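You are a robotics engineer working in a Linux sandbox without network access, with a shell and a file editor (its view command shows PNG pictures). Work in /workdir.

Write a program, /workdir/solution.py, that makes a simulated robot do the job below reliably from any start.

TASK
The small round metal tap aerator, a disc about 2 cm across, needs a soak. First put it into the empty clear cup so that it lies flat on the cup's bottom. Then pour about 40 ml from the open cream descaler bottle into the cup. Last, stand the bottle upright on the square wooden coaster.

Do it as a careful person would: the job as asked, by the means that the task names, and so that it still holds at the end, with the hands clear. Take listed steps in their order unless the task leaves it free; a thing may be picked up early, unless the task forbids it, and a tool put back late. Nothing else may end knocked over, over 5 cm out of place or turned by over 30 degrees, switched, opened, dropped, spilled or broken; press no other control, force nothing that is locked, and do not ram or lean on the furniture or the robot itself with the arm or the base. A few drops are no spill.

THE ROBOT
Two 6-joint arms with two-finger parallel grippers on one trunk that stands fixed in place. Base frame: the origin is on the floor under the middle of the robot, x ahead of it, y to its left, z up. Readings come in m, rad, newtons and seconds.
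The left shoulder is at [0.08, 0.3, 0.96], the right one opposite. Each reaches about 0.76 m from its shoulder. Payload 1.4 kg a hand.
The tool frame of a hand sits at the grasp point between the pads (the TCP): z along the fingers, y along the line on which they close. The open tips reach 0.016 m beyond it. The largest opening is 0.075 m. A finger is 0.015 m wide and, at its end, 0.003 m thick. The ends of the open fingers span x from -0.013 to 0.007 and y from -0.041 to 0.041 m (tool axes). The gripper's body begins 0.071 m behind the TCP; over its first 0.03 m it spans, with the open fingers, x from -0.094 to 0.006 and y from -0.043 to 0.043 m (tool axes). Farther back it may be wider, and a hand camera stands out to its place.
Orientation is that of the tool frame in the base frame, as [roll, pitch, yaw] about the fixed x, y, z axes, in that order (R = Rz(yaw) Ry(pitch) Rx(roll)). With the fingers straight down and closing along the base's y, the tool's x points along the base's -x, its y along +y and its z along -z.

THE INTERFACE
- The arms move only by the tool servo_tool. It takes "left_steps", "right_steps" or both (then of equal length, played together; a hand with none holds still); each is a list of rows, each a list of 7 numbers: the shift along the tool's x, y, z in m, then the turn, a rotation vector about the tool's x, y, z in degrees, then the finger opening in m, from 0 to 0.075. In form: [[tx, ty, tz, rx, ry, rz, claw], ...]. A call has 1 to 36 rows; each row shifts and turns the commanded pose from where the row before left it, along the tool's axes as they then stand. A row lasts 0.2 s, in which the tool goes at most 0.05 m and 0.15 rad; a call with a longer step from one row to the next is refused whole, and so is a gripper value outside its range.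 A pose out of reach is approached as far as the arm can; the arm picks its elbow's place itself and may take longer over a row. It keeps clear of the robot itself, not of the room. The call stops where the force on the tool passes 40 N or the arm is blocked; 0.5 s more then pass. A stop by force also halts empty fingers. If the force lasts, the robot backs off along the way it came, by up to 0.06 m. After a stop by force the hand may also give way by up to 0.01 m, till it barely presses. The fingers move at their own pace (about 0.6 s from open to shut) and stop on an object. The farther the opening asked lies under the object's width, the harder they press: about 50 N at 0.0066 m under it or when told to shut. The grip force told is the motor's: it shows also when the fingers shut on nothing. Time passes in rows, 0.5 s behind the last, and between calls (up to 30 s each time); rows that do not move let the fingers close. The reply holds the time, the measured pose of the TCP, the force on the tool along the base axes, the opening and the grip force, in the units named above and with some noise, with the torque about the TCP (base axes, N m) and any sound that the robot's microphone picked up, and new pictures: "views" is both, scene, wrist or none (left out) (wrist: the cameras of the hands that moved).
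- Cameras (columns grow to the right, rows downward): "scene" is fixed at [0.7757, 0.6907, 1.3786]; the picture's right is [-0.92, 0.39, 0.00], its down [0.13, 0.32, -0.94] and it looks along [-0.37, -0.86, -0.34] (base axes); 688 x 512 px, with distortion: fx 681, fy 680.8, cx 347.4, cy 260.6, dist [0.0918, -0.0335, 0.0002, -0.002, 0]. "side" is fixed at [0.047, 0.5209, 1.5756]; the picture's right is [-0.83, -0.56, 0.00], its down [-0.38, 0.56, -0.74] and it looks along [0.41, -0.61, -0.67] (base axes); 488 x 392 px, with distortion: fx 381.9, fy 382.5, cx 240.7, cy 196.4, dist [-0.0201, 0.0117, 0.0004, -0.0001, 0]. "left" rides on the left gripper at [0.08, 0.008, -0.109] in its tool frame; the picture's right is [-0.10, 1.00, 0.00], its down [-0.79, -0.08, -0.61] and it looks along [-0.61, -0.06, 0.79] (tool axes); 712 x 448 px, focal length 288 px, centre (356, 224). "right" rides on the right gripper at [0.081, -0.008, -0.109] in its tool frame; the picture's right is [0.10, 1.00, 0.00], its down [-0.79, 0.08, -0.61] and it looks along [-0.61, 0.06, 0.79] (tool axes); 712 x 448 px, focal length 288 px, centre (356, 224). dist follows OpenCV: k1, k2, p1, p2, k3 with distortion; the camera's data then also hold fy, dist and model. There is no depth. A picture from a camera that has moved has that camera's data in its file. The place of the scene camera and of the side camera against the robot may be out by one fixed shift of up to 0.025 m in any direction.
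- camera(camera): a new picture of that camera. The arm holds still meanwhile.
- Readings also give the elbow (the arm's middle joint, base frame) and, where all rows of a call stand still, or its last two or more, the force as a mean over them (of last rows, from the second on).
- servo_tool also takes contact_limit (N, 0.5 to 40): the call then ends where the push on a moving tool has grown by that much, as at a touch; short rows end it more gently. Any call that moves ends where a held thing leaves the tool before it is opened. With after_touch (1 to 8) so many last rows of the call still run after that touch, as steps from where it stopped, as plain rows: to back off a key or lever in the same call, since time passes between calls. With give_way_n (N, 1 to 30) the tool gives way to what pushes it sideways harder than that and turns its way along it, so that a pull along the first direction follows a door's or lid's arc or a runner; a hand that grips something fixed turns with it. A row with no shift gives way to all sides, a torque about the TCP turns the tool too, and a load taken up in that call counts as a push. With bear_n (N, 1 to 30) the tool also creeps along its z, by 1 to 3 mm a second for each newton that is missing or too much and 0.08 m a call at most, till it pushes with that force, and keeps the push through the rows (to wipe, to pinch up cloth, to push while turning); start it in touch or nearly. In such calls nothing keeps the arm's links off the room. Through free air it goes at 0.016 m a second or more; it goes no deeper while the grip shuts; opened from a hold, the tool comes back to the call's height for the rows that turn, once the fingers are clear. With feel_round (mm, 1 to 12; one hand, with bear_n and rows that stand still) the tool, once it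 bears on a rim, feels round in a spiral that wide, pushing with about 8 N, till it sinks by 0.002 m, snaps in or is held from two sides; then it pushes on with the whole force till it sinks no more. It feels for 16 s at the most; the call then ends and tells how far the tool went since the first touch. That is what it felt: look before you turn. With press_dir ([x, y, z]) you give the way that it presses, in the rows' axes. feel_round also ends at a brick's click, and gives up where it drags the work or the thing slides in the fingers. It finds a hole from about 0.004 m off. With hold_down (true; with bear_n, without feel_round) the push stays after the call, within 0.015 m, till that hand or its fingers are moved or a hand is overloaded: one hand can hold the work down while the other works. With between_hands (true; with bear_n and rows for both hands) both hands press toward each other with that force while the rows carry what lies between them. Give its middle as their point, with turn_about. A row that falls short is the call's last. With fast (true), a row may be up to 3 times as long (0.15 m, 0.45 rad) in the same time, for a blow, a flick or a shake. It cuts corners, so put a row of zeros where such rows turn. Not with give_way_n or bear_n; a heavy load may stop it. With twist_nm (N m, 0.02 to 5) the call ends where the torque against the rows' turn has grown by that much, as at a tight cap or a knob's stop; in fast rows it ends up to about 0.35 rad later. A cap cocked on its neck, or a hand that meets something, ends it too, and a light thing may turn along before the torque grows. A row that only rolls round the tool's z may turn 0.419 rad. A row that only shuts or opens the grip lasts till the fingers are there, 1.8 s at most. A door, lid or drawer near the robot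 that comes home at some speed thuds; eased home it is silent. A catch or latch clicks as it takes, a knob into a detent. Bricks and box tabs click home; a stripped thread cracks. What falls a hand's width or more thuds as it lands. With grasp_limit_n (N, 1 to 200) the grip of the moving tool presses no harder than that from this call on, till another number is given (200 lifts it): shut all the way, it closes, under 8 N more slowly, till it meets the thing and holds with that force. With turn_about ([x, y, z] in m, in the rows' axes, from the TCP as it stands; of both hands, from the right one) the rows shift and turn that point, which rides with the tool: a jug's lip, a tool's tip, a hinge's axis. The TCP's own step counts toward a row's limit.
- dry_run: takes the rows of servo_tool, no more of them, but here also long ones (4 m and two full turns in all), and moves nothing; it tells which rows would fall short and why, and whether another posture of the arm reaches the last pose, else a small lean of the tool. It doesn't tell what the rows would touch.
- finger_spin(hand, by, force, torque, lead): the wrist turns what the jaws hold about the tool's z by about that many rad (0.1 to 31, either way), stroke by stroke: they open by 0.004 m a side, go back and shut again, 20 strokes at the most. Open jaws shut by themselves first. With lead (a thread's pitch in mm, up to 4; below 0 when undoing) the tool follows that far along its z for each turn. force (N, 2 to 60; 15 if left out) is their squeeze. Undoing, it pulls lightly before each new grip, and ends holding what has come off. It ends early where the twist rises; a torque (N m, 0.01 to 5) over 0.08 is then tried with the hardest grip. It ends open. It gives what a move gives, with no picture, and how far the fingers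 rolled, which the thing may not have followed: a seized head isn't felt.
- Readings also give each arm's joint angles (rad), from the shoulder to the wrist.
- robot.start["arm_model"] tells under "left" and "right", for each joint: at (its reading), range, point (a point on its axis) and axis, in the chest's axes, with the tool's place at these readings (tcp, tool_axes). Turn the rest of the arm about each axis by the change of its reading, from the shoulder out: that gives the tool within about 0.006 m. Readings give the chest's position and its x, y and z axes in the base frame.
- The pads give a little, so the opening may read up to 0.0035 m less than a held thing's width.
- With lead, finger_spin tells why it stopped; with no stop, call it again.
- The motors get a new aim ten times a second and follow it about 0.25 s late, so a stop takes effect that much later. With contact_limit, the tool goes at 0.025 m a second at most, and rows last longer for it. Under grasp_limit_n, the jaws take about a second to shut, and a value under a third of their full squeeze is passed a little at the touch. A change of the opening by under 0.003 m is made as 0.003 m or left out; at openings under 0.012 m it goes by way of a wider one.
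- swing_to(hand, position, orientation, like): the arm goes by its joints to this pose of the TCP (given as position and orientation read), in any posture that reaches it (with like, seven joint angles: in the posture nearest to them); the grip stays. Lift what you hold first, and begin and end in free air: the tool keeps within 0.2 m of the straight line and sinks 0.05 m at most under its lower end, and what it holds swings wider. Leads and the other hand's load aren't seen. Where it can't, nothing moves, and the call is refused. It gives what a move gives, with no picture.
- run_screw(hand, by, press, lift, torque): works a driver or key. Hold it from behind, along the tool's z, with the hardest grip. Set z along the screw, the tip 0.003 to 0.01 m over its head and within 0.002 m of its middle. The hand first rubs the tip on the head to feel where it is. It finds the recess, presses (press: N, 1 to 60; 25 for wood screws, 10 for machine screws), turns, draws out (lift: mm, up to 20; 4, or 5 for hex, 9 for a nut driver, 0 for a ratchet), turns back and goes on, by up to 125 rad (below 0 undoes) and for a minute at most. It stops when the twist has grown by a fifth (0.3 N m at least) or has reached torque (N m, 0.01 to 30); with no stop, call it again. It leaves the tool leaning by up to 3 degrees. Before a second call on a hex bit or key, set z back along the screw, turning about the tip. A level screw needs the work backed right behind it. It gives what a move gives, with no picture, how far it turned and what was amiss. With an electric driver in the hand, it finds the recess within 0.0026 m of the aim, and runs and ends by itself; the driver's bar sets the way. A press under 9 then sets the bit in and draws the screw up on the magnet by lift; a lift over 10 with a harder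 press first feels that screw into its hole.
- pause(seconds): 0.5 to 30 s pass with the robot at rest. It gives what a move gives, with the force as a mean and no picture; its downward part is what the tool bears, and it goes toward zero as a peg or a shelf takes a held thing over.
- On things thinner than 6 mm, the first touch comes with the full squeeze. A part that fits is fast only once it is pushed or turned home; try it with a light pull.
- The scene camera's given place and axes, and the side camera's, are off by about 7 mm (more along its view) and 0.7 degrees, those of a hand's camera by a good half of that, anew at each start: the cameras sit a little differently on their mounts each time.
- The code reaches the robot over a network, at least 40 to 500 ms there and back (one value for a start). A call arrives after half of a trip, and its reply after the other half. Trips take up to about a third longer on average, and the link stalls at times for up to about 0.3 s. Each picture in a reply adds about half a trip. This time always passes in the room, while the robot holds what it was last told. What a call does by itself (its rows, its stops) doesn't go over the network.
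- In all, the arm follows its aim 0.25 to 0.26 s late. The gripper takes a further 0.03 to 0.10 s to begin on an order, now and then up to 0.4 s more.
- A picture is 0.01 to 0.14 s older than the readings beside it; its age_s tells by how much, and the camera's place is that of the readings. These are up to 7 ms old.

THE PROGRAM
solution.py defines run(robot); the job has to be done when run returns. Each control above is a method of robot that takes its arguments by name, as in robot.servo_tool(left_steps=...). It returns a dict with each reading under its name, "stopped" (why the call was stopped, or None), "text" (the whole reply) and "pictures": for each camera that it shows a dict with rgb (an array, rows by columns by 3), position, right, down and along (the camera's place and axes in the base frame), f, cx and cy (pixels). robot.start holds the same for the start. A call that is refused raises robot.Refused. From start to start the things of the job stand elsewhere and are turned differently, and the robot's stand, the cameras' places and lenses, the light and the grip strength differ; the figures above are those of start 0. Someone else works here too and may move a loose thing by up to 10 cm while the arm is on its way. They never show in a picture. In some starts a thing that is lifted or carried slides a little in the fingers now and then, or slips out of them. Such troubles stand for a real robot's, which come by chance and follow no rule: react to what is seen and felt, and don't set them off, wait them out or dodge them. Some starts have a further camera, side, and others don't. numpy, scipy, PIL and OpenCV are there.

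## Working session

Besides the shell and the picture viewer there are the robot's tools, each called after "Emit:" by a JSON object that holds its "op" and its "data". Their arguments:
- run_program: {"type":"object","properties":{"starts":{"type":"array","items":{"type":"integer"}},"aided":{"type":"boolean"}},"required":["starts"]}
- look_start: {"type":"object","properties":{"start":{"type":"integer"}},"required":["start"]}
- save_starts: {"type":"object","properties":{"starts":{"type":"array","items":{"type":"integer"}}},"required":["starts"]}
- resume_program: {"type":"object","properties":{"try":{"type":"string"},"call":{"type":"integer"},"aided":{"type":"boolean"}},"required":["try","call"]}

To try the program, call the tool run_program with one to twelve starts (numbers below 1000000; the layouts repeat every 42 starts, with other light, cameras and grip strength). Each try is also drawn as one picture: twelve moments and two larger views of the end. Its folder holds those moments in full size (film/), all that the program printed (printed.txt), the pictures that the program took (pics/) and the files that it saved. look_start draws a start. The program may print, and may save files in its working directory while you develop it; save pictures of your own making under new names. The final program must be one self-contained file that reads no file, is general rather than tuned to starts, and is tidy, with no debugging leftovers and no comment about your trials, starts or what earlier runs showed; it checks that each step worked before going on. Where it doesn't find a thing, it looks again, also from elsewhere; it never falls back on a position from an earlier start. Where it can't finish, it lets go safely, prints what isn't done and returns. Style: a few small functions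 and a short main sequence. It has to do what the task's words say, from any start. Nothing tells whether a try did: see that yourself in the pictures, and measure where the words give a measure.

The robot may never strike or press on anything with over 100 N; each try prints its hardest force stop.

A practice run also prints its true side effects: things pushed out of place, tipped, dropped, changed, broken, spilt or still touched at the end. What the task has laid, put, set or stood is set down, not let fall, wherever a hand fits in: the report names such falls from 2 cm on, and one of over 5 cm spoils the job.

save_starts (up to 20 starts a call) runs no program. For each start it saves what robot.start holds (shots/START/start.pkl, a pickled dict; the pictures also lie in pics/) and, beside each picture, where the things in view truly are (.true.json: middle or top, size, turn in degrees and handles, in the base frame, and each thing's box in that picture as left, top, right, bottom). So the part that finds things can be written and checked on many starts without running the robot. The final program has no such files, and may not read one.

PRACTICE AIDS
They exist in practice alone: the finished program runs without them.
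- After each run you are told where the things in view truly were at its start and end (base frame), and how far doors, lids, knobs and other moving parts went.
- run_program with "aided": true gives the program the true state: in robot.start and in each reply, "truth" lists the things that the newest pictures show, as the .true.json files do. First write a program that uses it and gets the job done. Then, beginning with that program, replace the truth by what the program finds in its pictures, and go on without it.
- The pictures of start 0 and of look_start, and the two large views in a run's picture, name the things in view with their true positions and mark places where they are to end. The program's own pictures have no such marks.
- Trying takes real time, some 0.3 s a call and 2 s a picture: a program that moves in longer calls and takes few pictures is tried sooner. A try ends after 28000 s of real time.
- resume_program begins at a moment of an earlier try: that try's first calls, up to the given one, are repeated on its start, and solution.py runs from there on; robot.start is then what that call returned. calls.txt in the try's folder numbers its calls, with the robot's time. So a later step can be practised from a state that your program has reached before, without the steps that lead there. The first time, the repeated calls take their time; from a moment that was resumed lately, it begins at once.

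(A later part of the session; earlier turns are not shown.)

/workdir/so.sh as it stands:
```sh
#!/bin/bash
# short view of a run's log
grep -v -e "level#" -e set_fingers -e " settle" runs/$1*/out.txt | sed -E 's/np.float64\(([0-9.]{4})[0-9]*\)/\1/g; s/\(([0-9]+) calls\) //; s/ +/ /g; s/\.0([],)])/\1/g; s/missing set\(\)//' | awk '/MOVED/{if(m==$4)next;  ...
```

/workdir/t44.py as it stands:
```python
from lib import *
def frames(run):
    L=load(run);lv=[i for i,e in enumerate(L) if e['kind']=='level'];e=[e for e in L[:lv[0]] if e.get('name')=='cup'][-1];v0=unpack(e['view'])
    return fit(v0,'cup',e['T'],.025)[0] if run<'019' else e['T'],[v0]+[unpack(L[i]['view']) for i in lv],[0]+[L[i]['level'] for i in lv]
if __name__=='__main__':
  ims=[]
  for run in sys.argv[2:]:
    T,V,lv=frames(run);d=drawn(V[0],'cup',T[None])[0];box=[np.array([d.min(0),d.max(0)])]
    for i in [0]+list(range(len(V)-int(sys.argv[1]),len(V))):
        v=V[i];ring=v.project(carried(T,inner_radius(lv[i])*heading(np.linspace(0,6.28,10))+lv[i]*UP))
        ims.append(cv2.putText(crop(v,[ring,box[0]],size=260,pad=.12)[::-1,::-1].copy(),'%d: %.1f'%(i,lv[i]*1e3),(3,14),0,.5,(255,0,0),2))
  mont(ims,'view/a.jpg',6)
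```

Emit:
{"op": "run_program", "data": {"starts": [32,33,34,35,36,37,38,39,40,41]}}

```text
start 32: the program ran to its end; ended at 286 s after 194 calls; force stops 0; side effects: none; picture: runs/062_start32/film.png
truly, at the start (base frame, m): tap aerator middle [0.527, 0.12, 0.906], turned 124.0 degrees; dosing cup middle [0.436, -0.073, 0.93], turned 148.0 degrees; descaler bottle middle [0.599, -0.035, 0.965], turned 40.0 degrees; split wooden coaster middle [0.545, -0.205, 0.906], turned 176.0 degrees; paint pad middle [0.421, 0.22, 0.927], turned -90.0 degrees; touch-up paint tray middle [0.48, 0.41, 0.91], turned -90.0 degrees; pressure sprayer middle [0.521, -0.401, 1.006], turned -90.0 degrees; right tool drawer middle [0.586, -0.28, 0.761], slid to 0.0 (shut 0.0, open 0.336); left tool drawer middle [0.586, 0.38, 0.761], slid to 0.0 (shut 0.0, open 0.336); sprayer vent key middle [0.567, -0.4, 1.056], slid to -0.0 (shut 0.0, open 0.003); trimmer battery middle [0.53, 0.55, 0.932], turned -90.0 degrees; sprayer pump handle middle [0.521, -0.4, 1.141], slid to -0.0 (shut 0.0, open 0.09); glue gun switch middle [0.672, 0.312, 0.935], turned to -0.0 degrees (shut 0.0, open 40.0); glue gun middle [0.719, 0.3, 0.915], turned -90.0 degrees; glue gun trigger middle [0.722, 0.317, 0.915], slid to -0.0 (shut 0.0, open 0.014)
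truly, at the end (base frame, m): dosing cup middle [0.437, -0.075, 0.93], turned 148.0 degrees; descaler bottle middle [0.555, -0.217, 0.977], turned 52.0 degrees; split wooden coaster middle [0.545, -0.205, 0.906], turned 176.0 degrees; sprayer pump handle middle [0.521, -0.4, 1.141], slid to -0.0 (shut 0.0, open 0.09); sprayer thumb trigger middle [0.521, -0.462, 1.105], slid to -0.0 (shut 0.0, open 0.003); paint pad middle [0.421, 0.22, 0.927], turned -90.0 degrees; pressure sprayer middle [0.521, -0.401, 1.006], turned -90.0 degrees; sprayer vent key middle [0.567, -0.4, 1.056], slid to -0.0 (shut 0.0, open 0.003); touch-up paint tray middle [0.48, 0.41, 0.91], turned -90.0 degrees; trimmer battery middle [0.53, 0.55, 0.932], turned -90.0 degrees; glue gun switch middle [0.672, 0.312, 0.935], turned to -0.0 degrees (shut 0.0, open 40.0)
truly, parts that move: right tool drawer slides from 0 (shut) to 336 (open) mm: 0 at the start, 0 to 0 on the way, 0 at the end; left tool drawer slides from 0 (shut) to 336 (open) mm: 0 at the start, 0 to 0 on the way, 0 at the end; sprayer vent key slides from 0 (shut) to 3 (open) mm: -0 at the start, -0 to -0 on the way, -0 at the end; sprayer pump handle slides from 0 (shut) to 90 (open) mm: -0 at the start, -0 to -0 on the way, -0 at the end; glue gun switch turns from 0 (shut) to 40 (open) degrees: -0 at the start, -0 to -0 on the way, -0 at the end; glue gun trigger slides from 0 (shut) to 14 (open) mm: -0 at the start, -0 to -0 on the way, -0 at the end; sprayer thumb trigger slides from 0 (shut) to 3 (open) mm: -0 at the start, -0 to -0 on the way, -0 at the end; lantern switch turns from 0 (shut) to 40 (open) degrees: 0 at the start, 0 to 0 on the way, 0 at the end
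The cup holds about 42 ml.

start 33: the program ran to its end; ended at 624 s after 308 calls; force stops 0; side effects: none; picture: runs/062_start33/film.png
truly, at the start (base frame, m): tap aerator middle [0.622, 0.093, 0.906], turned 145.0 degrees; dosing cup middle [0.684, -0.029, 0.93], turned -59.0 degrees; descaler bottle middle [0.647, -0.278, 0.965], turned -72.0 degrees; split wooden coaster middle [0.523, -0.227, 0.906], turned -98.0 degrees; touch-up paint tray middle [0.53, 0.46, 0.91], turned -90.0 degrees; paint pad middle [0.53, 0.111, 0.927], turned -90.0 degrees; right tool drawer middle [0.636, -0.23, 0.761], slid to 0.0 (shut 0.0, open 0.336); left tool drawer middle [0.636, 0.43, 0.761], slid to 0.0 (shut 0.0, open 0.336); pressure sprayer middle [0.63, -0.51, 1.006], turned -90.0 degrees; glue gun switch middle [0.722, 0.362, 0.935], turned to -0.0 degrees (shut 0.0, open 40.0); trimmer battery middle [0.58, 0.6, 0.932], turned -90.0 degrees; glue gun middle [0.769, 0.35, 0.915], turned -90.0 degrees; glue gun trigger middle [0.772, 0.367, 0.915], slid to -0.0 (shut 0.0, open 0.014); sprayer vent key middle [0.676, -0.509, 1.056], slid to -0.0 (shut 0.0, open 0.003); sprayer pump handle middle [0.63, -0.509, 1.141], slid to -0.0 (shut 0.0, open 0.09); dish soap bottle flip lid middle [0.234, -0.682, 0.776], turned to -0.0 degrees (shut 0.0, open 150.0)
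truly, at the end (base frame, m): dosing cup middle [0.666, -0.03, 0.93], turned -55.0 degrees; descaler bottle middle [0.523, -0.224, 0.977], turned -69.0 degrees; split wooden coaster middle [0.523, -0.227, 0.906], turned -98.0 degrees; touch-up paint tray middle [0.53, 0.46, 0.91], turned -90.0 degrees; sprayer pump handle middle [0.63, -0.509, 1.141], slid to -0.0 (shut 0.0, open 0.09); paint pad middle [0.53, 0.111, 0.927], turned -90.0 degrees; soap bar middle [0.216, -0.686, 1.0], turned -177.0 degrees; soap bar middle [0.219, -0.686, 0.973], turned 179.0 degrees; pressure sprayer middle [0.63, -0.51, 1.006], turned -90.0 degrees; sprayer thumb trigger middle [0.63, -0.571, 1.105], slid to -0.0 (shut 0.0, open 0.003); toothpaste tube middle [0.096, -0.677, 1.03], turned -179.0 degrees; sprayer vent key middle [0.676, -0.509, 1.056], slid to -0.0 (shut 0.0, open 0.003); trimmer battery middle [0.58, 0.6, 0.932], turned -90.0 degrees
truly, parts that move: right tool drawer slides from 0 (shut) to 336 (open) mm: 0 at the start, 0 to 0 on the way, 0 at the end; left tool drawer slides from 0 (shut) to 336 (open) mm: 0 at the start, 0 to 0 on the way, 0 at the end; glue gun switch turns from 0 (shut) to 40 (open) degrees: -0 at the start, -0 to -0 on the way, -0 at the end; glue gun trigger slides from 0 (shut) to 14 (open) mm: -0 at the start, -0 to -0 on the way, -0 at the end; sprayer vent key slides from 0 (shut) to 3 (open) mm: -0 at the start, -0 to -0 on the way, -0 at the end; sprayer pump handle slides from 0 (shut) to 90 (open) mm: -0 at the start, -0 to -0 on the way, -0 at the end; dish soap bottle flip lid turns from 0 (shut) to 150 (open) degrees: -0 at the start, -0 to -0 on the way, -0 at the end; sprayer thumb trigger slides from 0 (shut) to 3 (open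) mm: -0 at the start, -0 to -0 on the way, -0 at the end
The cup holds about 44 ml.

start 34: the program ran to its end; ended at 698 s after 347 calls; force stops 0; side effects: none; picture: runs/062_start34/film.png
truly, at the start (base frame, m): tap aerator middle [0.499, 0.254, 0.906], turned -173.0 degrees; dosing cup middle [0.622, 0.181, 0.93], turned 121.0 degrees; descaler bottle middle [0.609, -0.052, 0.965], turned 172.0 degrees; split wooden coaster middle [0.444, -0.054, 0.906], turned 79.0 degrees; paint pad middle [0.48, 0.343, 0.927], turned -90.0 degrees; touch-up paint tray middle [0.48, 0.46, 0.91], turned -90.0 degrees; pressure sprayer middle [0.58, -0.278, 1.006], turned -90.0 degrees; right tool drawer middle [0.586, -0.23, 0.761], slid to 0.0 (shut 0.0, open 0.336); left tool drawer middle [0.586, 0.43, 0.761], slid to 0.0 (shut 0.0, open 0.336); sprayer thumb trigger middle [0.58, -0.339, 1.105], slid to -0.0 (shut 0.0, open 0.003); sprayer vent key middle [0.626, -0.277, 1.056], slid to -0.0 (shut 0.0, open 0.003); glue gun switch middle [0.672, 0.362, 0.935], turned to -0.0 degrees (shut 0.0, open 40.0); sprayer pump handle middle [0.58, -0.277, 1.141], slid to -0.0 (shut 0.0, open 0.09); trimmer battery middle [0.53, 0.6, 0.932], turned -90.0 degrees; glue gun middle [0.719, 0.35, 0.915], turned -90.0 degrees; soap bar middle [0.169, -0.686, 0.973], turned 179.0 degrees
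truly, at the end (base frame, m): dosing cup middle [0.624, 0.179, 0.93], turned 121.0 degrees; descaler bottle middle [0.448, -0.044, 0.977], turned 174.0 degrees; split wooden coaster middle [0.444, -0.054, 0.906], turned 79.0 degrees; sprayer thumb trigger middle [0.58, -0.339, 1.105], slid to -0.0 (shut 0.0, open 0.003); sprayer pump handle middle [0.58, -0.277, 1.141], slid to -0.0 (shut 0.0, open 0.09); paint pad middle [0.48, 0.343, 0.927], turned -90.0 degrees; pressure sprayer middle [0.58, -0.278, 1.006], turned -90.0 degrees; touch-up paint tray middle [0.48, 0.46, 0.91], turned -90.0 degrees; sprayer vent key middle [0.626, -0.277, 1.056], slid to -0.0 (shut 0.0, open 0.003); soap bar middle [0.166, -0.686, 1.0], turned -177.0 degrees; soap bar middle [0.169, -0.686, 0.973], turned 179.0 degrees; trimmer battery middle [0.53, 0.6, 0.932], turned -90.0 degrees; glue gun switch middle [0.672, 0.362, 0.935], turned to -0.0 degrees (shut 0.0, open 40.0); toothpaste tube middle [0.046, -0.677, 1.03], turned -179.0 degrees
truly, parts that move: right tool drawer slides from 0 (shut) to 336 (open) mm: 0 at the start, 0 to 0 on the way, 0 at the end; left tool drawer slides from 0 (shut) to 336 (open) mm: 0 at the start, 0 to 0 on the way, 0 at the end; sprayer thumb trigger slides from 0 (shut) to 3 (open) mm: -0 at the start, -0 to -0 on the way, -0 at the end; sprayer vent key slides from 0 (shut) to 3 (open) mm: -0 at the start, -0 to -0 on the way, -0 at the end; glue gun switch turns from 0 (shut) to 40 (open) degrees: -0 at the start, -0 to -0 on the way, -0 at the end; sprayer pump handle slides from 0 (shut) to 90 (open) mm: -0 at the start, -0 to -0 on the way, -0 at the end; glue gun trigger slides from 0 (shut) to 14 (open) mm: -0 at the start, -0 to -0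 on the way, -0 at the end; lantern switch turns from 0 (shut) to 40 (open) degrees: 0 at the start, 0 to 0 on the way, 0 at the end
Taking a fresh look, since the cup has been moved
Taking a fresh look, since the cup is not where it was
The cup holds about 45 ml.

start 35: the program ran to its end; ended at 664 s after 252 calls; force stops 0; side effects: none; picture: runs/062_start35/film.png
truly, at the start (base frame, m): tap aerator middle [0.652, 0.105, 0.906], turned -28.0 degrees; dosing cup middle [0.716, -0.005, 0.93], turned 20.0 degrees; descaler bottle middle [0.629, -0.043, 0.965], turned 84.0 degrees; split wooden coaster middle [0.546, -0.191, 0.906], turned -171.0 degrees; paint pad middle [0.53, 0.202, 0.927], turned -90.0 degrees; touch-up paint tray middle [0.53, 0.46, 0.91], turned -90.0 degrees; right tool drawer middle [0.636, -0.23, 0.761], slid to 0.0 (shut 0.0, open 0.336); pressure sprayer middle [0.63, -0.419, 1.006], turned -90.0 degrees; left tool drawer middle [0.636, 0.43, 0.761], slid to 0.0 (shut 0.0, open 0.336); glue gun switch middle [0.722, 0.362, 0.935], turned to -0.0 degrees (shut 0.0, open 40.0); sprayer vent key middle [0.676, -0.418, 1.056], slid to -0.0 (shut 0.0, open 0.003); glue gun middle [0.769, 0.35, 0.915], turned -90.0 degrees; sprayer pump handle middle [0.63, -0.418, 1.141], slid to -0.0 (shut 0.0, open 0.09); sprayer thumb trigger middle [0.63, -0.48, 1.105], slid to -0.0 (shut 0.0, open 0.003); glue gun trigger middle [0.772, 0.367, 0.915], slid to -0.0 (shut 0.0, open 0.014); dish soap bottle flip lid middle [0.234, -0.682, 0.776], turned to -0.0 degrees (shut 0.0, open 150.0)
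truly, at the end (base frame, m): tap aerator middle [0.652, 0.105, 0.906], turned -28.0 degrees; dosing cup middle [0.741, -0.049, 0.93], turned 20.0 degrees; descaler bottle middle [0.701, -0.18, 0.965], turned 84.0 degrees; split wooden coaster middle [0.546, -0.191, 0.906], turned -171.0 degrees; paint pad middle [0.53, 0.202, 0.927], turned -90.0 degrees; sprayer pump handle middle [0.63, -0.418, 1.141], slid to -0.0 (shut 0.0, open 0.09); touch-up paint tray middle [0.53, 0.46, 0.91], turned -90.0 degrees; sprayer thumb trigger middle [0.63, -0.48, 1.105], slid to -0.0 (shut 0.0, open 0.003); pressure sprayer middle [0.63, -0.419, 1.006], turned -90.0 degrees; soap bar middle [0.216, -0.686, 1.0], turned -177.0 degrees; sprayer vent key middle [0.676, -0.418, 1.056], slid to -0.0 (shut 0.0, open 0.003); soap bar middle [0.219, -0.686, 0.973], turned 179.0 degrees; toothpaste tube middle [0.096, -0.677, 1.03], turned -179.0 degrees; trimmer battery middle [0.58, 0.6, 0.932], turned -90.0 degrees
truly, parts that move: right tool drawer slides from 0 (shut) to 336 (open) mm: 0 at the start, 0 to 0 on the way, 0 at the end; left tool drawer slides from 0 (shut) to 336 (open) mm: 0 at the start, 0 to 0 on the way, 0 at the end; glue gun switch turns from 0 (shut) to 40 (open) degrees: -0 at the start, -0 to -0 on the way, -0 at the end; sprayer vent key slides from 0 (shut) to 3 (open) mm: -0 at the start, -0 to -0 on the way, -0 at the end; sprayer pump handle slides from 0 (shut) to 90 (open) mm: -0 at the start, -0 to -0 on the way, -0 at the end; sprayer thumb trigger slides from 0 (shut) to 3 (open) mm: -0 at the start, -0 to -0 on the way, -0 at the end; glue gun trigger slides from 0 (shut) to 14 (open) mm: -0 at the start, -0 to -0 on the way, -0 at the end;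 dish soap bottle flip lid turns from 0 (shut) to 150 (open) degrees: -0 at the start, -0 to -0 on the way, -0 at the end
Taking a fresh look, since the cup is not where it was
Taking a fresh look, since there is no clear way to do it
Taking a fresh look, since there is no clear way to do it
Taking a fresh look, since there is no clear way to do it
Taking a fresh look, since there is no clear way to do it
Taking a fresh look, since there is no clear way to do it
Taking a fresh look, since there is no clear way to do it
Taking a fresh look, since there is no clear way to do it
Taking a fresh look, since there is no clear way to do it
Taking a fresh look, since there is no clear way to do it
Not done: put aerator in cup, pour descaler, stand bottle on coaster

start 36: the program ran to its end; ended at 868 s after 379 calls; force stops 0; side effects: dose cup tipped; dose cup was pushed out of place; picture: runs/062_start36/film.png
truly, at the start (base frame, m): tap aerator middle [0.6, 0.214, 0.906], turned -51.0 degrees; dosing cup middle [0.6, 0.095, 0.93], turned -24.0 degrees; descaler bottle middle [0.702, 0.018, 0.965], turned 7.0 degrees; split wooden coaster middle [0.544, -0.164, 0.906], turned -100.0 degrees; paint pad middle [0.472, 0.27, 0.927], turned -90.0 degrees; touch-up paint tray middle [0.53, 0.46, 0.91], turned -90.0 degrees; pressure sprayer middle [0.572, -0.351, 1.006], turned -90.0 degrees; right tool drawer middle [0.636, -0.23, 0.761], slid to 0.0 (shut 0.0, open 0.336); sprayer vent key middle [0.618, -0.35, 1.056], slid to -0.0 (shut 0.0, open 0.003); sprayer thumb trigger middle [0.572, -0.412, 1.105], slid to -0.0 (shut 0.0, open 0.003); sprayer pump handle middle [0.572, -0.35, 1.141], slid to -0.0 (shut 0.0, open 0.09); left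 tool drawer middle [0.636, 0.43, 0.761], slid to 0.0 (shut 0.0, open 0.336); dish soap bottle flip lid middle [0.234, -0.682, 0.776], turned to -0.0 degrees (shut 0.0, open 150.0); soap bar middle [0.219, -0.686, 0.973], turned 179.0 degrees; trimmer battery middle [0.58, 0.6, 0.932], turned -90.0 degrees; soap bar middle [0.216, -0.686, 1.0], turned -177.0 degrees
truly, at the end (base frame, m): tap aerator middle [0.595, 0.104, 0.906], turned -90.0 degrees; dosing cup middle [0.633, -0.092, 0.927], turned -55.0 degrees; descaler bottle middle [0.702, 0.018, 0.965], turned 7.0 degrees; split wooden coaster middle [0.544, -0.164, 0.906], turned -100.0 degrees; sprayer pump handle middle [0.572, -0.35, 1.141], slid to -0.0 (shut 0.0, open 0.09); sprayer thumb trigger middle [0.572, -0.412, 1.105], slid to -0.0 (shut 0.0, open 0.003); paint pad middle [0.472, 0.27, 0.927], turned -90.0 degrees; pressure sprayer middle [0.572, -0.351, 1.006], turned -90.0 degrees; sprayer vent key middle [0.618, -0.35, 1.056], slid to -0.0 (shut 0.0, open 0.003); touch-up paint tray middle [0.53, 0.46, 0.91], turned -90.0 degrees; soap bar middle [0.216, -0.686, 1.0], turned -177.0 degrees; soap bar middle [0.219, -0.686, 0.973], turned 179.0 degrees; toothpaste tube middle [0.096, -0.677, 1.03], turned -179.0 degrees
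truly, parts that move: right tool drawer slides from 0 (shut) to 336 (open) mm: 0 at the start, 0 to 0 on the way, 0 at the end; sprayer vent key slides from 0 (shut) to 3 (open) mm: -0 at the start, -0 to -0 on the way, -0 at the end; sprayer thumb trigger slides from 0 (shut) to 3 (open) mm: -0 at the start, -0 to -0 on the way, -0 at the end; sprayer pump handle slides from 0 (shut) to 90 (open) mm: -0 at the start, -0 to -0 on the way, -0 at the end; left tool drawer slides from 0 (shut) to 336 (open) mm: 0 at the start, 0 to 0 on the way, 0 at the end; dish soap bottle flip lid turns from 0 (shut) to 150 (open) degrees: -0 at the start, -0 to -0 on the way, -0 at the end; glue gun switch turns from 0 (shut) to 40 (open) degrees: -0 at the start, -0 to -0 on the way, -0 at the end; glue gun trigger slides from 0 (shut) to 14 (open) mm: -0 at the start, -0 to -0 on the way, -0 at the end
Taking a fresh look, since the cup is not where it was
Taking a fresh look, since the cup is not where it was
Taking a fresh look, since the cup is not where it was
Taking a fresh look, since the cup is not where it was
Taking a fresh look, since the cup is not where it was
Taking a fresh look, since the cup is not where it was
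Taking a fresh look, since the cup is not where it was
Taking a fresh look, since the cup is not where it was
Taking a fresh look, since the cup is not where it was
Taking a fresh look, since the cup is not where it was
Not done: put aerator in cup, pour descaler, stand bottle on coaster

start 37: the program ran to its end; ended at 277 s after 212 calls; force stops 0; side effects: none; picture: runs/062_start37/film.png
truly, at the start (base frame, m): tap aerator middle [0.518, 0.143, 0.906], turned -170.0 degrees; dosing cup middle [0.478, 0.042, 0.93], turned 59.0 degrees; descaler bottle middle [0.569, -0.179, 0.965], turned 161.0 degrees; split wooden coaster middle [0.401, -0.198, 0.906], turned -163.0 degrees; paint pad middle [0.43, 0.189, 0.927], turned -90.0 degrees; touch-up paint tray middle [0.43, 0.46, 0.91], turned -90.0 degrees; right tool drawer middle [0.536, -0.23, 0.761], slid to 0.0 (shut 0.0, open 0.336); pressure sprayer middle [0.53, -0.432, 1.006], turned -90.0 degrees; left tool drawer middle [0.536, 0.43, 0.761], slid to 0.0 (shut 0.0, open 0.336); glue gun switch middle [0.622, 0.362, 0.935], turned to -0.0 degrees (shut 0.0, open 40.0); glue gun middle [0.669, 0.35, 0.915], turned -90.0 degrees; sprayer vent key middle [0.576, -0.431, 1.056], slid to -0.0 (shut 0.0, open 0.003); sprayer pump handle middle [0.53, -0.431, 1.141], slid to -0.0 (shut 0.0, open 0.09); sprayer thumb trigger middle [0.53, -0.493, 1.105], slid to -0.0 (shut 0.0, open 0.003); glue gun trigger middle [0.672, 0.367, 0.915], slid to -0.0 (shut 0.0, open 0.014); soap bar middle [0.119, -0.686, 0.973], turned 179.0 degrees
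truly, at the end (base frame, m): dosing cup middle [0.479, 0.039, 0.93], turned 60.0 degrees; descaler bottle middle [0.405, -0.204, 0.977], turned -144.0 degrees; split wooden coaster middle [0.401, -0.198, 0.906], turned -163.0 degrees; sprayer pump handle middle [0.53, -0.431, 1.141], slid to -0.0 (shut 0.0, open 0.09); sprayer thumb trigger middle [0.53, -0.493, 1.105], slid to -0.0 (shut 0.0, open 0.003); paint pad middle [0.43, 0.189, 0.927], turned -90.0 degrees; pressure sprayer middle [0.53, -0.432, 1.006], turned -90.0 degrees; touch-up paint tray middle [0.43, 0.46, 0.91], turned -90.0 degrees; sprayer vent key middle [0.576, -0.431, 1.056], slid to -0.0 (shut 0.0, open 0.003); glue gun switch middle [0.622, 0.362, 0.935], turned to -0.0 degrees (shut 0.0, open 40.0); trimmer battery middle [0.48, 0.6, 0.932], turned -90.0 degrees; glue gun middle [0.669, 0.35, 0.915], turned -90.0 degrees; soap bar middle [0.116, -0.686, 1.0], turned -177.0 degrees; soap bar middle [0.119, -0.686, 0.973], turned 179.0 degrees; glue gun trigger middle [0.672, 0.367, 0.915], slid to -0.0 (shut 0.0, open 0.014)
truly, parts that move: right tool drawer slides from 0 (shut) to 336 (open) mm: 0 at the start, 0 to 0 on the way, 0 at the end; left tool drawer slides from 0 (shut) to 336 (open) mm: 0 at the start, 0 to 0 on the way, 0 at the end; glue gun switch turns from 0 (shut) to 40 (open) degrees: -0 at the start, -0 to -0 on the way, -0 at the end; sprayer vent key slides from 0 (shut) to 3 (open) mm: -0 at the start, -0 to -0 on the way, -0 at the end; sprayer pump handle slides from 0 (shut) to 90 (open) mm: -0 at the start, -0 to -0 on the way, -0 at the end; sprayer thumb trigger slides from 0 (shut) to 3 (open) mm: -0 at the start, -0 to -0 on the way, -0 at the end; glue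 gun trigger slides from 0 (shut) to 14 (open) mm: -0 at the start, -0 to -0 on the way, -0 at the end; lantern switch turns from 0 (shut) to 40 (open) degrees: 0 at the start, 0 to 0 on the way, 0 at the end
The cup holds about 45 ml.

start 38: the program ran to its end; ended at 529 s after 283 calls; force stops 0; side effects: none; picture: runs/062_start38/film.png
truly, at the start (base frame, m): tap aerator middle [0.491, 0.111, 0.906], turned 121.0 degrees; dosing cup middle [0.733, 0.038, 0.93], turned 118.0 degrees; descaler bottle middle [0.728, -0.05, 0.965], turned 14.0 degrees; split wooden coaster middle [0.516, -0.046, 0.906], turned 169.0 degrees; paint pad middle [0.53, 0.277, 0.927], turned -90.0 degrees; touch-up paint tray middle [0.53, 0.41, 0.91], turned -90.0 degrees; pressure sprayer middle [0.63, -0.344, 1.006], turned -90.0 degrees; right tool drawer middle [0.636, -0.28, 0.761], slid to 0.0 (shut 0.0, open 0.336); left tool drawer middle [0.636, 0.38, 0.761], slid to 0.0 (shut 0.0, open 0.336); trimmer battery middle [0.58, 0.55, 0.932], turned -90.0 degrees; glue gun switch middle [0.722, 0.312, 0.935], turned to -0.0 degrees (shut 0.0, open 40.0); sprayer vent key middle [0.676, -0.343, 1.056], slid to -0.0 (shut 0.0, open 0.003); sprayer thumb trigger middle [0.63, -0.405, 1.105], slid to -0.0 (shut 0.0, open 0.003); sprayer pump handle middle [0.63, -0.343, 1.141], slid to -0.0 (shut 0.0, open 0.09); glue gun middle [0.769, 0.3, 0.915], turned -90.0 degrees; glue gun trigger middle [0.772, 0.317, 0.915], slid to -0.0 (shut 0.0, open 0.014)
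truly, at the end (base frame, m): dosing cup middle [0.713, 0.04, 0.93], turned 121.0 degrees; descaler bottle middle [0.519, -0.04, 0.977], turned 13.0 degrees; split wooden coaster middle [0.516, -0.046, 0.906], turned 169.0 degrees; paint pad middle [0.53, 0.277, 0.927], turned -90.0 degrees; sprayer pump handle middle [0.63, -0.343, 1.141], slid to -0.0 (shut 0.0, open 0.09); touch-up paint tray middle [0.53, 0.41, 0.91], turned -90.0 degrees; sprayer thumb trigger middle [0.63, -0.405, 1.105], slid to -0.0 (shut 0.0, open 0.003); pressure sprayer middle [0.63, -0.344, 1.006], turned -90.0 degrees; sprayer vent key middle [0.676, -0.343, 1.056], slid to -0.0 (shut 0.0, open 0.003); trimmer battery middle [0.58, 0.55, 0.932], turned -90.0 degrees; soap bar middle [0.216, -0.736, 1.0], turned -177.0 degrees; soap bar middle [0.219, -0.736, 0.973], turned 179.0 degrees
truly, parts that move: right tool drawer slides from 0 (shut) to 336 (open) mm: 0 at the start, 0 to 0 on the way, 0 at the end; left tool drawer slides from 0 (shut) to 336 (open) mm: 0 at the start, 0 to 0 on the way, 0 at the end; glue gun switch turns from 0 (shut) to 40 (open) degrees: -0 at the start, -0 to -0 on the way, -0 at the end; sprayer vent key slides from 0 (shut) to 3 (open) mm: -0 at the start, -0 to -0 on the way, -0 at the end; sprayer thumb trigger slides from 0 (shut) to 3 (open) mm: -0 at the start, -0 to -0 on the way, -0 at the end; sprayer pump handle slides from 0 (shut) to 90 (open) mm: -0 at the start, -0 to -0 on the way, -0 at the end; glue gun trigger slides from 0 (shut) to 14 (open) mm: -0 at the start, -0 to -0 on the way, -0 at the end; lantern switch turns from 0 (shut) to 40 (open) degrees: 0 at the start, 0 to 0 on the way, 0 at the end
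The cup holds about 37 ml.

start 39: the program ran to its end; ended at 531 s after 298 calls; force stops 0; side effects: none; picture: runs/062_start39/film.png
truly, at the start (base frame, m): tap aerator middle [0.572, 0.051, 0.906], turned -134.0 degrees; dosing cup middle [0.517, -0.053, 0.93], turned 20.0 degrees; descaler bottle middle [0.755, 0.036, 0.965], turned -73.0 degrees; split wooden coaster middle [0.6, -0.178, 0.906], turned -5.0 degrees; touch-up paint tray middle [0.53, 0.41, 0.91], turned -90.0 degrees; paint pad middle [0.584, 0.22, 0.927], turned -90.0 degrees; right tool drawer middle [0.636, -0.28, 0.761], slid to 0.0 (shut 0.0, open 0.336); left tool drawer middle [0.636, 0.38, 0.761], slid to 0.0 (shut 0.0, open 0.336); trimmer battery middle [0.58, 0.55, 0.932], turned -90.0 degrees; pressure sprayer middle [0.684, -0.401, 1.006], turned -90.0 degrees; glue gun switch middle [0.722, 0.312, 0.935], turned to -0.0 degrees (shut 0.0, open 40.0); glue gun middle [0.769, 0.3, 0.915], turned -90.0 degrees; glue gun trigger middle [0.772, 0.317, 0.915], slid to -0.0 (shut 0.0, open 0.014); sprayer vent key middle [0.73, -0.4, 1.056], slid to -0.0 (shut 0.0, open 0.003); sprayer thumb trigger middle [0.684, -0.462, 1.105], slid to -0.0 (shut 0.0, open 0.003); sprayer pump handle middle [0.684, -0.4, 1.141], slid to -0.0 (shut 0.0, open 0.09)
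truly, at the end (base frame, m): dosing cup middle [0.517, -0.053, 0.93], turned 20.0 degrees; descaler bottle middle [0.612, -0.177, 0.977], turned -91.0 degrees; split wooden coaster middle [0.6, -0.178, 0.906], turned -5.0 degrees; touch-up paint tray middle [0.53, 0.41, 0.91], turned -90.0 degrees; paint pad middle [0.584, 0.22, 0.927], turned -90.0 degrees; sprayer pump handle middle [0.684, -0.4, 1.141], slid to -0.0 (shut 0.0, open 0.09); sprayer thumb trigger middle [0.684, -0.462, 1.105], slid to -0.0 (shut 0.0, open 0.003); trimmer battery middle [0.58, 0.55, 0.932], turned -90.0 degrees; pressure sprayer middle [0.684, -0.401, 1.006], turned -90.0 degrees; soap bar middle [0.216, -0.736, 1.0], turned -177.0 degrees; sprayer vent key middle [0.73, -0.4, 1.056], slid to -0.0 (shut 0.0, open 0.003); soap bar middle [0.219, -0.736, 0.973], turned 179.0 degrees
truly, parts that move: right tool drawer slides from 0 (shut) to 336 (open) mm: 0 at the start, 0 to 0 on the way, 0 at the end; left tool drawer slides from 0 (shut) to 336 (open) mm: 0 at the start, 0 to 0 on the way, 0 at the end; glue gun switch turns from 0 (shut) to 40 (open) degrees: -0 at the start, -0 to -0 on the way, -0 at the end; glue gun trigger slides from 0 (shut) to 14 (open) mm: -0 at the start, -0 to -0 on the way, -0 at the end; sprayer vent key slides from 0 (shut) to 3 (open) mm: -0 at the start, -0 to -0 on the way, -0 at the end; sprayer thumb trigger slides from 0 (shut) to 3 (open) mm: -0 at the start, -0 to -0 on the way, -0 at the end; sprayer pump handle slides from 0 (shut) to 90 (open) mm: -0 at the start, -0 to -0 on the way, -0 at the end; lantern battery bay spring contact slides from 0 (shut) to 4 (open) mm: -0 at the start, -0 to -0 on the way, -0 at the end
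Taking a fresh look, since something slipped out of the right hand
The cup holds about 42 ml.

start 40: the program ran to its end; ended at 462 s after 271 calls; force stops 0; side effects: none; picture: runs/062_start40/film.png
truly, at the start (base frame, m): tap aerator middle [0.618, 0.276, 0.906], turned -108.0 degrees; dosing cup middle [0.641, 0.085, 0.93], turned 34.0 degrees; descaler bottle middle [0.669, -0.095, 0.965], turned -38.0 degrees; split wooden coaster middle [0.5, -0.132, 0.906], turned -106.0 degrees; paint pad middle [0.53, 0.313, 0.927], turned -90.0 degrees; touch-up paint tray middle [0.53, 0.46, 0.91], turned -90.0 degrees; pressure sprayer middle [0.63, -0.308, 1.006], turned -90.0 degrees; right tool drawer middle [0.636, -0.23, 0.761], slid to 0.0 (shut 0.0, open 0.336); left tool drawer middle [0.636, 0.43, 0.761], slid to 0.0 (shut 0.0, open 0.336); sprayer vent key middle [0.676, -0.307, 1.056], slid to -0.0 (shut 0.0, open 0.003); glue gun switch middle [0.722, 0.362, 0.935], turned to -0.0 degrees (shut 0.0, open 40.0); sprayer pump handle middle [0.63, -0.307, 1.141], slid to -0.0 (shut 0.0, open 0.09); trimmer battery middle [0.58, 0.6, 0.932], turned -90.0 degrees; glue gun middle [0.769, 0.35, 0.915], turned -90.0 degrees; glue gun trigger middle [0.772, 0.367, 0.915], slid to -0.0 (shut 0.0, open 0.014); dish soap bottle flip lid middle [0.234, -0.682, 0.776], turned to -0.0 degrees (shut 0.0, open 150.0)
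truly, at the end (base frame, m): dosing cup middle [0.643, 0.076, 0.93], turned 33.0 degrees; descaler bottle middle [0.494, -0.118, 0.977], turned -47.0 degrees; split wooden coaster middle [0.5, -0.132, 0.906], turned -106.0 degrees; paint pad middle [0.53, 0.313, 0.927], turned -90.0 degrees; sprayer pump handle middle [0.63, -0.307, 1.141], slid to -0.0 (shut 0.0, open 0.09); sprayer thumb trigger middle [0.63, -0.369, 1.105], slid to -0.0 (shut 0.0, open 0.003); touch-up paint tray middle [0.53, 0.46, 0.91], turned -90.0 degrees; pressure sprayer middle [0.63, -0.308, 1.006], turned -90.0 degrees; sprayer vent key middle [0.676, -0.307, 1.056], slid to -0.0 (shut 0.0, open 0.003); soap bar middle [0.216, -0.686, 1.0], turned -177.0 degrees; soap bar middle [0.219, -0.686, 0.973], turned 179.0 degrees; toothpaste tube middle [0.096, -0.677, 1.03], turned -179.0 degrees; trimmer battery middle [0.58, 0.6, 0.932], turned -90.0 degrees
truly, parts that move: right tool drawer slides from 0 (shut) to 336 (open) mm: 0 at the start, 0 to 0 on the way, 0 at the end; left tool drawer slides from 0 (shut) to 336 (open) mm: 0 at the start, 0 to 0 on the way, 0 at the end; sprayer vent key slides from 0 (shut) to 3 (open) mm: -0 at the start, -0 to -0 on the way, -0 at the end; glue gun switch turns from 0 (shut) to 40 (open) degrees: -0 at the start, -0 to -0 on the way, -0 at the end; sprayer pump handle slides from 0 (shut) to 90 (open) mm: -0 at the start, -0 to -0 on the way, -0 at the end; glue gun trigger slides from 0 (shut) to 14 (open) mm: -0 at the start, -0 to -0 on the way, -0 at the end; dish soap bottle flip lid turns from 0 (shut) to 150 (open) degrees: -0 at the start, -0 to -0 on the way, -0 at the end; sprayer thumb trigger slides from 0 (shut) to 3 (open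) mm: -0 at the start, -0 to -0 on the way, -0 at the end
The cup holds about 40 ml.

start 41: the program ran to its end; ended at 679 s after 362 calls; force stops 0; side effects: none; picture: runs/062_start41/film.png
truly, at the start (base frame, m): tap aerator middle [0.674, 0.202, 0.906], turned -20.0 degrees; dosing cup middle [0.652, 0.103, 0.93], turned 55.0 degrees; descaler bottle middle [0.723, -0.045, 0.965], turned -8.0 degrees; split wooden coaster middle [0.6, -0.222, 0.906], turned 90.0 degrees; paint pad middle [0.623, 0.27, 0.927], turned -90.0 degrees; touch-up paint tray middle [0.58, 0.46, 0.91], turned -90.0 degrees; right tool drawer middle [0.686, -0.23, 0.761], slid to 0.0 (shut 0.0, open 0.336); left tool drawer middle [0.686, 0.43, 0.761], slid to 0.0 (shut 0.0, open 0.336); pressure sprayer middle [0.723, -0.351, 1.006], turned -90.0 degrees; trimmer battery middle [0.63, 0.6, 0.932], turned -90.0 degrees; glue gun switch middle [0.772, 0.362, 0.935], turned to -0.0 degrees (shut 0.0, open 40.0); glue gun middle [0.819, 0.35, 0.915], turned -90.0 degrees; sprayer thumb trigger middle [0.723, -0.412, 1.105], slid to -0.0 (shut 0.0, open 0.003); sprayer vent key middle [0.769, -0.35, 1.056], slid to -0.0 (shut 0.0, open 0.003); soap bar middle [0.269, -0.686, 0.973], turned 179.0 degrees; sprayer pump handle middle [0.723, -0.35, 1.141], slid to -0.0 (shut 0.0, open 0.09)
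truly, at the end (base frame, m): dosing cup middle [0.658, 0.099, 0.93], turned 55.0 degrees; descaler bottle middle [0.608, -0.234, 0.977], turned -41.0 degrees; split wooden coaster middle [0.6, -0.222, 0.906], turned 90.0 degrees; soap bar middle [0.266, -0.686, 1.0], turned -177.0 degrees; touch-up paint tray middle [0.58, 0.46, 0.91], turned -90.0 degrees; paint pad middle [0.62, 0.271, 0.927], turned -92.0 degrees; soap bar middle [0.269, -0.686, 0.973], turned 179.0 degrees; toothpaste tube middle [0.146, -0.677, 1.03], turned -179.0 degrees; sprayer pump handle middle [0.723, -0.35, 1.141], slid to -0.0 (shut 0.0, open 0.09); sprayer thumb trigger middle [0.723, -0.412, 1.105], slid to -0.0 (shut 0.0, open 0.003); toothpaste tube middle [0.14, -0.723, 1.03], turned -176.0 degrees; shampoo bottle middle [0.032, -0.678, 1.061], turned -175.0 degrees
truly, parts that move: right tool drawer slides from 0 (shut) to 336 (open) mm: 0 at the start, 0 to 0 on the way, 0 at the end; left tool drawer slides from 0 (shut) to 336 (open) mm: 0 at the start, 0 to 0 on the way, 0 at the end; glue gun switch turns from 0 (shut) to 40 (open) degrees: -0 at the start, -0 to -0 on the way, -0 at the end; sprayer thumb trigger slides from 0 (shut) to 3 (open) mm: -0 at the start, -0 to -0 on the way, -0 at the end; sprayer vent key slides from 0 (shut) to 3 (open) mm: -0 at the start, -0 to -0 on the way, -0 at the end; sprayer pump handle slides from 0 (shut) to 90 (open) mm: -0 at the start, -0 to -0 on the way, -0 at the end; glue gun trigger slides from 0 (shut) to 14 (open) mm: -0 at the start, -0 to -0 on the way, -0 at the end; lantern switch turns from 0 (shut) to 40 (open) degrees: 0 at the start, 0 to 0 on the way, 0 at the end
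The cup holds about 42 ml.
```

```bash
cd /workdir; ./so.sh 062_start35 200 | head -34; echo; ./so.sh 062_start36 200 | head -64
```

```text
 7 12.6 camera_offset (array([-3.3, -3.5, -4.2]), 2.56)
 12 18.0 camera_offset (array([-2.2, -2.1, -5.9]), 3.03)
 14 18.0 survey#0 {'pad': (0.54, 0.182), 'pad end': (0.54, 0.218), 'bottle': (0.635, -0.055), 'coaster': (0.555, -0.19), 'cap': (0.8, -0.035), 'sprayer': (0.63, -0.44), 'aerator': (0.655, 0.1), 'cup':
 14 18.0 front_edge 0.449
 14 18.0 plan_relay ('bottle', array([ 0.714, -0.15 , 0.9 ]), np.float64(0), -1)
 16 53.2 travel right to [ 0.561 -0.086 1.01 ] 23/48 err [-0.6 -0.4 11. ]
 19 53.2 glance#1 {'bottle': (0.625, -0.055), 'cup': (0.71, -0.015), 'coaster': (0.55, -0.18)} 
 20 53.2 fit#2 bottle 2.00 moved [ 0.1 20. 8.7] lean [-4.3 0. ] 
 24 65.8 fit#3 bottle 2.49 moved [-1.7 -4.7 1.6] lean [-3.8 0.5] 
 31 75.2 take bottle grip [112. 0. 38.8]
 32 82.5 travel right to [ 0.719 -0.152 1.075] 12/68 err [-9.2 -2.4 16. ]
 35 82.5 glance#4 {'coaster': (0.55, -0.195), 'cup': (0.71, -0.015)} 
 36 82.5 fit#5 held bottle 2.82 moved [-0.8 1.3 -0.9] lean [ 1.2 -1.3] 
 36 82.5 check_grip grip [113.1 1.4 38.7] [ -0.2 -22.3]
 54 120.3 touch_down right err [16.9 3.6 3.4] bias [16.3 3.2 1.1]
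 55 122.1 let_go {}
 57 125.4 fit#6 bottle 2.90 moved [-7.7 1.9 -1.1] lean [-3.8 1. ] 
 58 131.3 travel right to [ 0.3 -0.33 1.14] 20/43 err [ 0.9 -0.2 1.9]
 59 133.1 plan_relay ('cup', array([0.534, 0.03 , 0.9 ]), 0.70, -1)
 61 154.2 travel right to [ 0.613 -0.065 1.01 ] 20/48 err [ 0.8 -0.4 12.5]
 64 154.2 glance#7 {'coaster': (0.555, -0.205), 'cup': (0.71, -0.015), 'bottle': (0.715, -0.155)} 
 65 154.2 fit#8 cup 1.56 moved [ 3.7 28.5 11. ] lean [-1.1 2.3] 
 70 169.0 fit#9 cup 0.38 moved [2.1 0.1 3.8] lean [-4.5 -2.2] 
 70 169.0 PRINT Taking a fresh look, since the cup is not where it was
 73 174.6 travel left to [0.3 0.33 1.14] -20/43 err [-0.2 0. 4.4]
 75 180.3 travel right to [ 0.3 -0.33 1.14] 20/43 err [1.1 0.4 2.8]
 81 186.9 camera_offset (array([0.9, 0.4, 0.3]), 2.85)
 86 192.2 camera_offset (array([-0.6, -0.6, 0.7]), 3.12)
 88 192.2 survey#10 {'pad': (0.535, 0.182), 'pad end': (0.535, 0.218), 'coaster': (0.555, -0.2), 'cup': (0.755, -0.045), 'bottle': (0.725, -0.16), 'sprayer': (0.63, -0.435), 'aerator': (0.66, 0.12), '
 88 192.2 front_edge 0.442
 88 192.2 plan_relay ('bottle', array([ 0.714, -0.18 , 0.9 ]), 0.04, -1)
 90 227.0 travel right to [ 0.632 -0.144 1.01 ] -1/48 err [-1.7 1.4 12.5]
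 93 227.0 glance#11 {'coaster': (0.555, -0.205), 'bottle': (0.71, -0.16), 'cup': (0.735, -0.055)} 
 94 227.0 fit#12 bottle 2.37 moved [2.4 4. 8.5] lean [-3.2 0.1] 

 7 11.7 camera_offset (array([-2.7, -1.2, -1.2]), 2.99)
 12 17.3 camera_offset (array([ 1.6, 3.8, -1. ]), 2.65)
 14 17.3 survey#0 {'pad': (0.465, 0.257), 'pad end': (0.465, 0.293), 'bottle': (0.69, 0.01), 'cap': (0.78, -0.04), 'aerator': (0.59, 0.22), 'coaster': (0.535, -0.17), 'cup': (0.585, 0.105)} missing {'
 14 17.3 front_edge 0.384
 14 17.3 prepare risk 0.52 side 1 take [0.587 0.219 0.919] 13/29 put [0.585 0.105 0.952] -20/32
 16 40.7 travel left to [0.553 0.211 0.98 ] 13/29 err [-0.5 0.5 7.5]
 19 40.7 glance#1 {'coaster': (0.525, -0.175), 'cup': (0.595, 0.1), 'bottle': (0.675, -0.015)} 
 20 40.7 fit#2 aerator 2.90 moved [-2.6 -3.3 -7.6] lean [ 2.1 -1.6] 
 23 50.6 fit#3 aerator 3.04 moved [ 4.4 0.1 -2.2] lean [ 4.4 -3.3] 
 33 61.8 touch_down left err [ 0.9 0.6 -4.3] bias [ 0.7 0.9 -14.4]
 34 61.8 fit#4 aerator 2.41 moved [ 1.7 -1.6 -0.5] lean [ 5.4 -4.7] 
 37 67.8 take aerator grip [ 7. 0. 12.6]
 38 72.9 travel left to [0.556 0.116 0.998] -20/32 err [-2.2 1.9 8.8]
 39 72.9 fit#5 cup 1.95 moved [ 8.2 0.9 -10.3] lean [ 1.7 -3.9] 
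 42 78.3 fit#6 cup 1.80 moved [ 9.1 -2.8 7.9] lean [ 2.6 -2.5] 
 53 100.1 let_go {}
 57 111.8 travel left to [0.508 0.075 0.983] -45/48 err [1. 1.1 0.1]
 59 111.8 fit#7 cup 0.61 moved [-15.5 -7.2 16.8] lean [ 2.2 -1.9] 
 59 111.8 PRINT Taking a fresh look, since the cup is not where it was
 62 119.9 travel left to [0.3 0.33 1.14] -20/43 err [0.8 4.6 5.1]
 64 123.3 travel right to [ 0.3 -0.33 1.14] 20/43 err [ 2. -1.4 5.7]
 70 130.1 camera_offset (array([ 0. , -0.1, -0.1]), 3.02)
 75 135.6 camera_offset (array([ 0.1, -1.5, 0.6]), 2.84)
 77 135.6 survey#8 {'pad': (0.465, 0.262), 'pad end': (0.465, 0.298), 'bottle': (0.685, 0.01), 'cap': (0.78, -0.04), 'coaster': (0.535, -0.17)} missing {'cup', 'sprayer'}
 78 154.1 travel left to [0.3 0.2 1.08] -5/21 err [1.6 1.4 4.7]
 80 155.9 survey#9 {'pad': (0.465, 0.262), 'pad end': (0.465, 0.298), 'bottle': (0.685, 0.01), 'cap': (0.78, -0.04), 'coaster': (0.535, -0.17)} missing {'cup', 'sprayer'}
 81 160.9 travel right to [ 0.3 -0.2 1.08] 5/21 err [-2.3 1.4 6.9]
 83 162.8 survey#10 {'pad': (0.465, 0.257), 'pad end': (0.465, 0.293), 'cap': (0.78, -0.04), 'bottle': (0.685, 0.01), 'coaster': (0.54, -0.17)} missing {'cup', 'sprayer'}
 84 168.8 travel left to [0.44 0.16 1.1 ] -19/30 err [-1.3 2. 5.9]
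 86 171.5 survey#11 {'pad': (0.465, 0.257), 'pad end': (0.465, 0.293), 'cap': (0.78, -0.04), 'bottle': (0.685, 0.01), 'coaster': (0.54, -0.17)} missing {'cup', 'sprayer'}
 87 177.0 travel right to [ 0.44 -0.16 1.1 ] 19/30 err [-0.8 0.1 8.9]
 89 179.7 survey#12 {'pad': (0.47, 0.262), 'pad end': (0.47, 0.298), 'cap': (0.78, -0.04), 'bottle': (0.69, 0.01), 'coaster': (0.54, -0.17)} missing {'cup', 'sprayer'}
 89 179.7 front_edge 0.373
 91 191.9 travel left to [0.511 0.14 0.983] 40/48 err [-1.4 0.5 8. ]
 93 191.9 fit#13 cup 0.64 moved [12. 5.6 -2.9] lean [3.1 0.9] 
 93 191.9 PRINT Taking a fresh look, since the cup is not where it was
 96 202.4 travel left to [0.3 0.33 1.14] -20/43 err [-0.3 1.1 4.6]
 98 205.8 travel right to [ 0.3 -0.33 1.14] 20/43 err [-0.3 0.8 4.9]
104 212.5 camera_offset (array([ 0.2, 0.1, -0.4]), np.float64(3.1))
109 218.0 camera_offset (array([-0.4, -0.2, -0.3]), 2.84)
111 218.0 survey#14 {'pad': (0.465, 0.262), 'pad end': (0.465, 0.298), 'bottle': (0.685, 0.01), 'cap': (0.78, -0.04), 'coaster': (0.53, -0.17)} missing {'cup', 'sprayer'}
112 233.9 travel left to [0.3 0.2 1.08] -5/21 err [-0.5 1.2 4.1]
114 235.8 survey#15 {'pad': (0.465, 0.262), 'pad end': (0.465, 0.298), 'bottle': (0.685, 0.01), 'cap': (0.78, -0.04), 'coaster': (0.53, -0.17)} missing {'cup', 'sprayer'}
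115 240.4 travel right to [ 0.3 -0.2 1.08] 5/21 err [1.7 0.4 8.1]
117 242.3 survey#16 {'pad': (0.465, 0.257), 'pad end': (0.465, 0.293), 'cap': (0.78, -0.04), 'bottle': (0.685, 0.01), 'coaster': (0.535, -0.17)} missing {'cup', 'sprayer'}
118 248.1 travel left to [0.44 0.16 1.1 ] -19/30 err [-0.1 1.6 6.4]
120 250.8 survey#17 {'pad': (0.465, 0.257), 'pad end': (0.465, 0.293), 'cap': (0.78, -0.04), 'bottle': (0.685, 0.01), 'coaster': (0.525, -0.155)} missing {'cup', 'sprayer'}
121 256.5 travel right to [ 0.44 -0.16 1.1 ] 19/30 err [-0.1 0.9 7. ]
123 259.2 survey#18 {'pad': (0.47, 0.257), 'pad end': (0.47, 0.293), 'cap': (0.785, -0.04), 'bottle': (0.69, 0.01), 'coaster': (0.525, -0.155)} missing {'cup', 'sprayer'}
123 259.2 front_edge 0.358
125 272.0 travel left to [0.553 0.018 0.983] -2/48 err [-1.2 2.1 6.7]
127 272.0 fit#19 cup 0.70 moved [-13.1 -10.3 9.4] lean [4.8 3.3] 
127 272.0 PRINT Taking a fresh look, since the cup is not where it was
130 283.5 travel left to [0.3 0.33 1.14] -20/43 err [-1.2 1.2 4.6]
132 286.9 travel right to [ 0.3 -0.33 1.14] 20/43 err [0. 0.3 7.4]
138 293.7 camera_offset (array([-0.3, 0.3, -2.3]), 2.19)
143 299.2 camera_offset (array([-0.3, -0.5, 0.1]), 2.93)
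145 299.2 survey#20 {'pad': (0.465, 0.262), 'pad end': (0.465, 0.298), 'bottle': (0.685, 0.01), 'cap': (0.78, -0.035), 'coaster': (0.53, -0.17)} missing {'cup', 'sprayer'}
146 316.7 travel left to [0.3 0.2 1.08] -5/21 err [2.6 0.4 3.9]
148 318.7 survey#21 {'pad': (0.465, 0.262), 'pad end': (0.465, 0.298), 'bottle': (0.685, 0.01), 'cap': (0.78, -0.035), 'coaster': (0.53, -0.17)} missing {'cup', 'sprayer'}
149 323.3 travel right to [ 0.3 -0.2 1.08] 5/21 err [-1.1 2.4 4.8]
151 325.2 survey#22 {'pad': (0.465, 0.257), 'pad end': (0.465, 0.293), 'cap': (0.78, -0.04), 'bottle': (0.685, 0.01), 'coaster': (0.525, -0.17)} missing {'cup', 'sprayer'}
152 331.2 travel left to [0.44 0.16 1.1 ] -19/30 err [-0.8 0.9 9.6]
154 333.9 survey#23 {'pad': (0.465, 0.257), 'pad end': (0.465, 0.293), 'cap': (0.78, -0.04), 'bottle': (0.685, 0.01), 'coaster': (0.51, -0.14)} missing {'cup', 'sprayer'}
```

```bash
cd /workdir; grep -H "aerator_in" runs/062*/out.txt | cut -c1-110; cat t70.py; cat t61.py
```

```text
runs/062_start32/out.txt: 56  96.4 aerator_in (0 calls) 2.38 upright 1.00 true tilt None
runs/062_start33/out.txt:130 303.5 aerator_in (0 calls) 1.27 upright 1.00 true tilt None
runs/062_start33/out.txt:134 310.3 aerator_in (0 calls) 1.39 upright 1.00 true tilt None
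runs/062_start33/out.txt:138 318.3 aerator_in (0 calls) 1.68 upright 1.00 true tilt None
runs/062_start33/out.txt:179 404.5 aerator_in (0 calls) 1.57 upright 1.00 true tilt None
runs/062_start34/out.txt:167 366.3 aerator_in (0 calls) 2.00 upright 1.00 true tilt None
runs/062_start34/out.txt:210 454.7 aerator_in (0 calls) 1.52 upright 1.00 true tilt None
runs/062_start36/out.txt:195 433.9 aerator_in (0 calls) 1.19 upright 1.00 true tilt None
runs/062_start36/out.txt:301 688.5 aerator_in (0 calls) 0.56 upright 1.00 true tilt None
runs/062_start37/out.txt: 55  87.2 aerator_in (0 calls) 2.89 upright 1.00 true tilt None
runs/062_start38/out.txt: 91 175.8 aerator_in (0 calls) 2.60 upright 1.00 true tilt None
runs/062_start38/out.txt:128 257.8 aerator_in (0 calls) 2.01 upright 1.00 true tilt None
runs/062_start39/out.txt:134 268.2 aerator_in (0 calls) 2.65 upright 1.00 true tilt None
runs/062_start40/out.txt: 92 184.1 aerator_in (0 calls) 2.75 upright 1.00 true tilt None
runs/062_start40/out.txt:134 257.3 aerator_in (0 calls) 2.87 upright 1.00 true tilt None
runs/062_start41/out.txt:177 340.8 aerator_in (0 calls) 2.82 upright 1.00 true tilt None
runs/062_start41/out.txt:215 422.6 aerator_in (0 calls) 2.72 upright 0.99 true tilt None
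from t44 import *
ims=[]
for d in sorted(glob.glob('runs/%s*'%sys.argv[1])):
    run=d[5:].replace('_start','s')
    try: T,V,lv=frames(run)
    except IndexError: continue
    d=drawn(V[0],'cup',T[None])[0];box=np.array([d.min(0),d.max(0)]);v=V[-1];ring=v.project(carried(T,inner_radius(lv[-1])*heading(np.linspace(0,6.28,10))+lv[-1]*UP))
    ims.append(cv2.putText(crop(v,[ring,box],size=340,pad=.6)[::-1,::-1].copy(),'%s %d ml'%(run[3:],millilitres(lv[-1])),(3,16),0,.6,(255,0,0),2))
mont(ims,'view/a.jpg',4)
from lib import *
L=load(sys.argv[1]);ims=[]
for i in map(int,sys.argv[2:]):
    e=L[i];v=unpack(e['view']);im=rgb(v)
    for T,col in((e['guess'],(255,0,0)),(e['T'],(0,255,0))):
        for p in drawn(v,e['name'],T[None])[0]: cv2.circle(im,(int(p[0]),int(p[1])),2,col,-1)
    im[v.free<.5]//=2
    ims.append(cv2.putText(im[::-1,::-1].copy(),'#%d %.2f'%(i,e['c']),(3,20),0,.7,(255,0,0),2))
mont(ims,'view/a.jpg',2)
```

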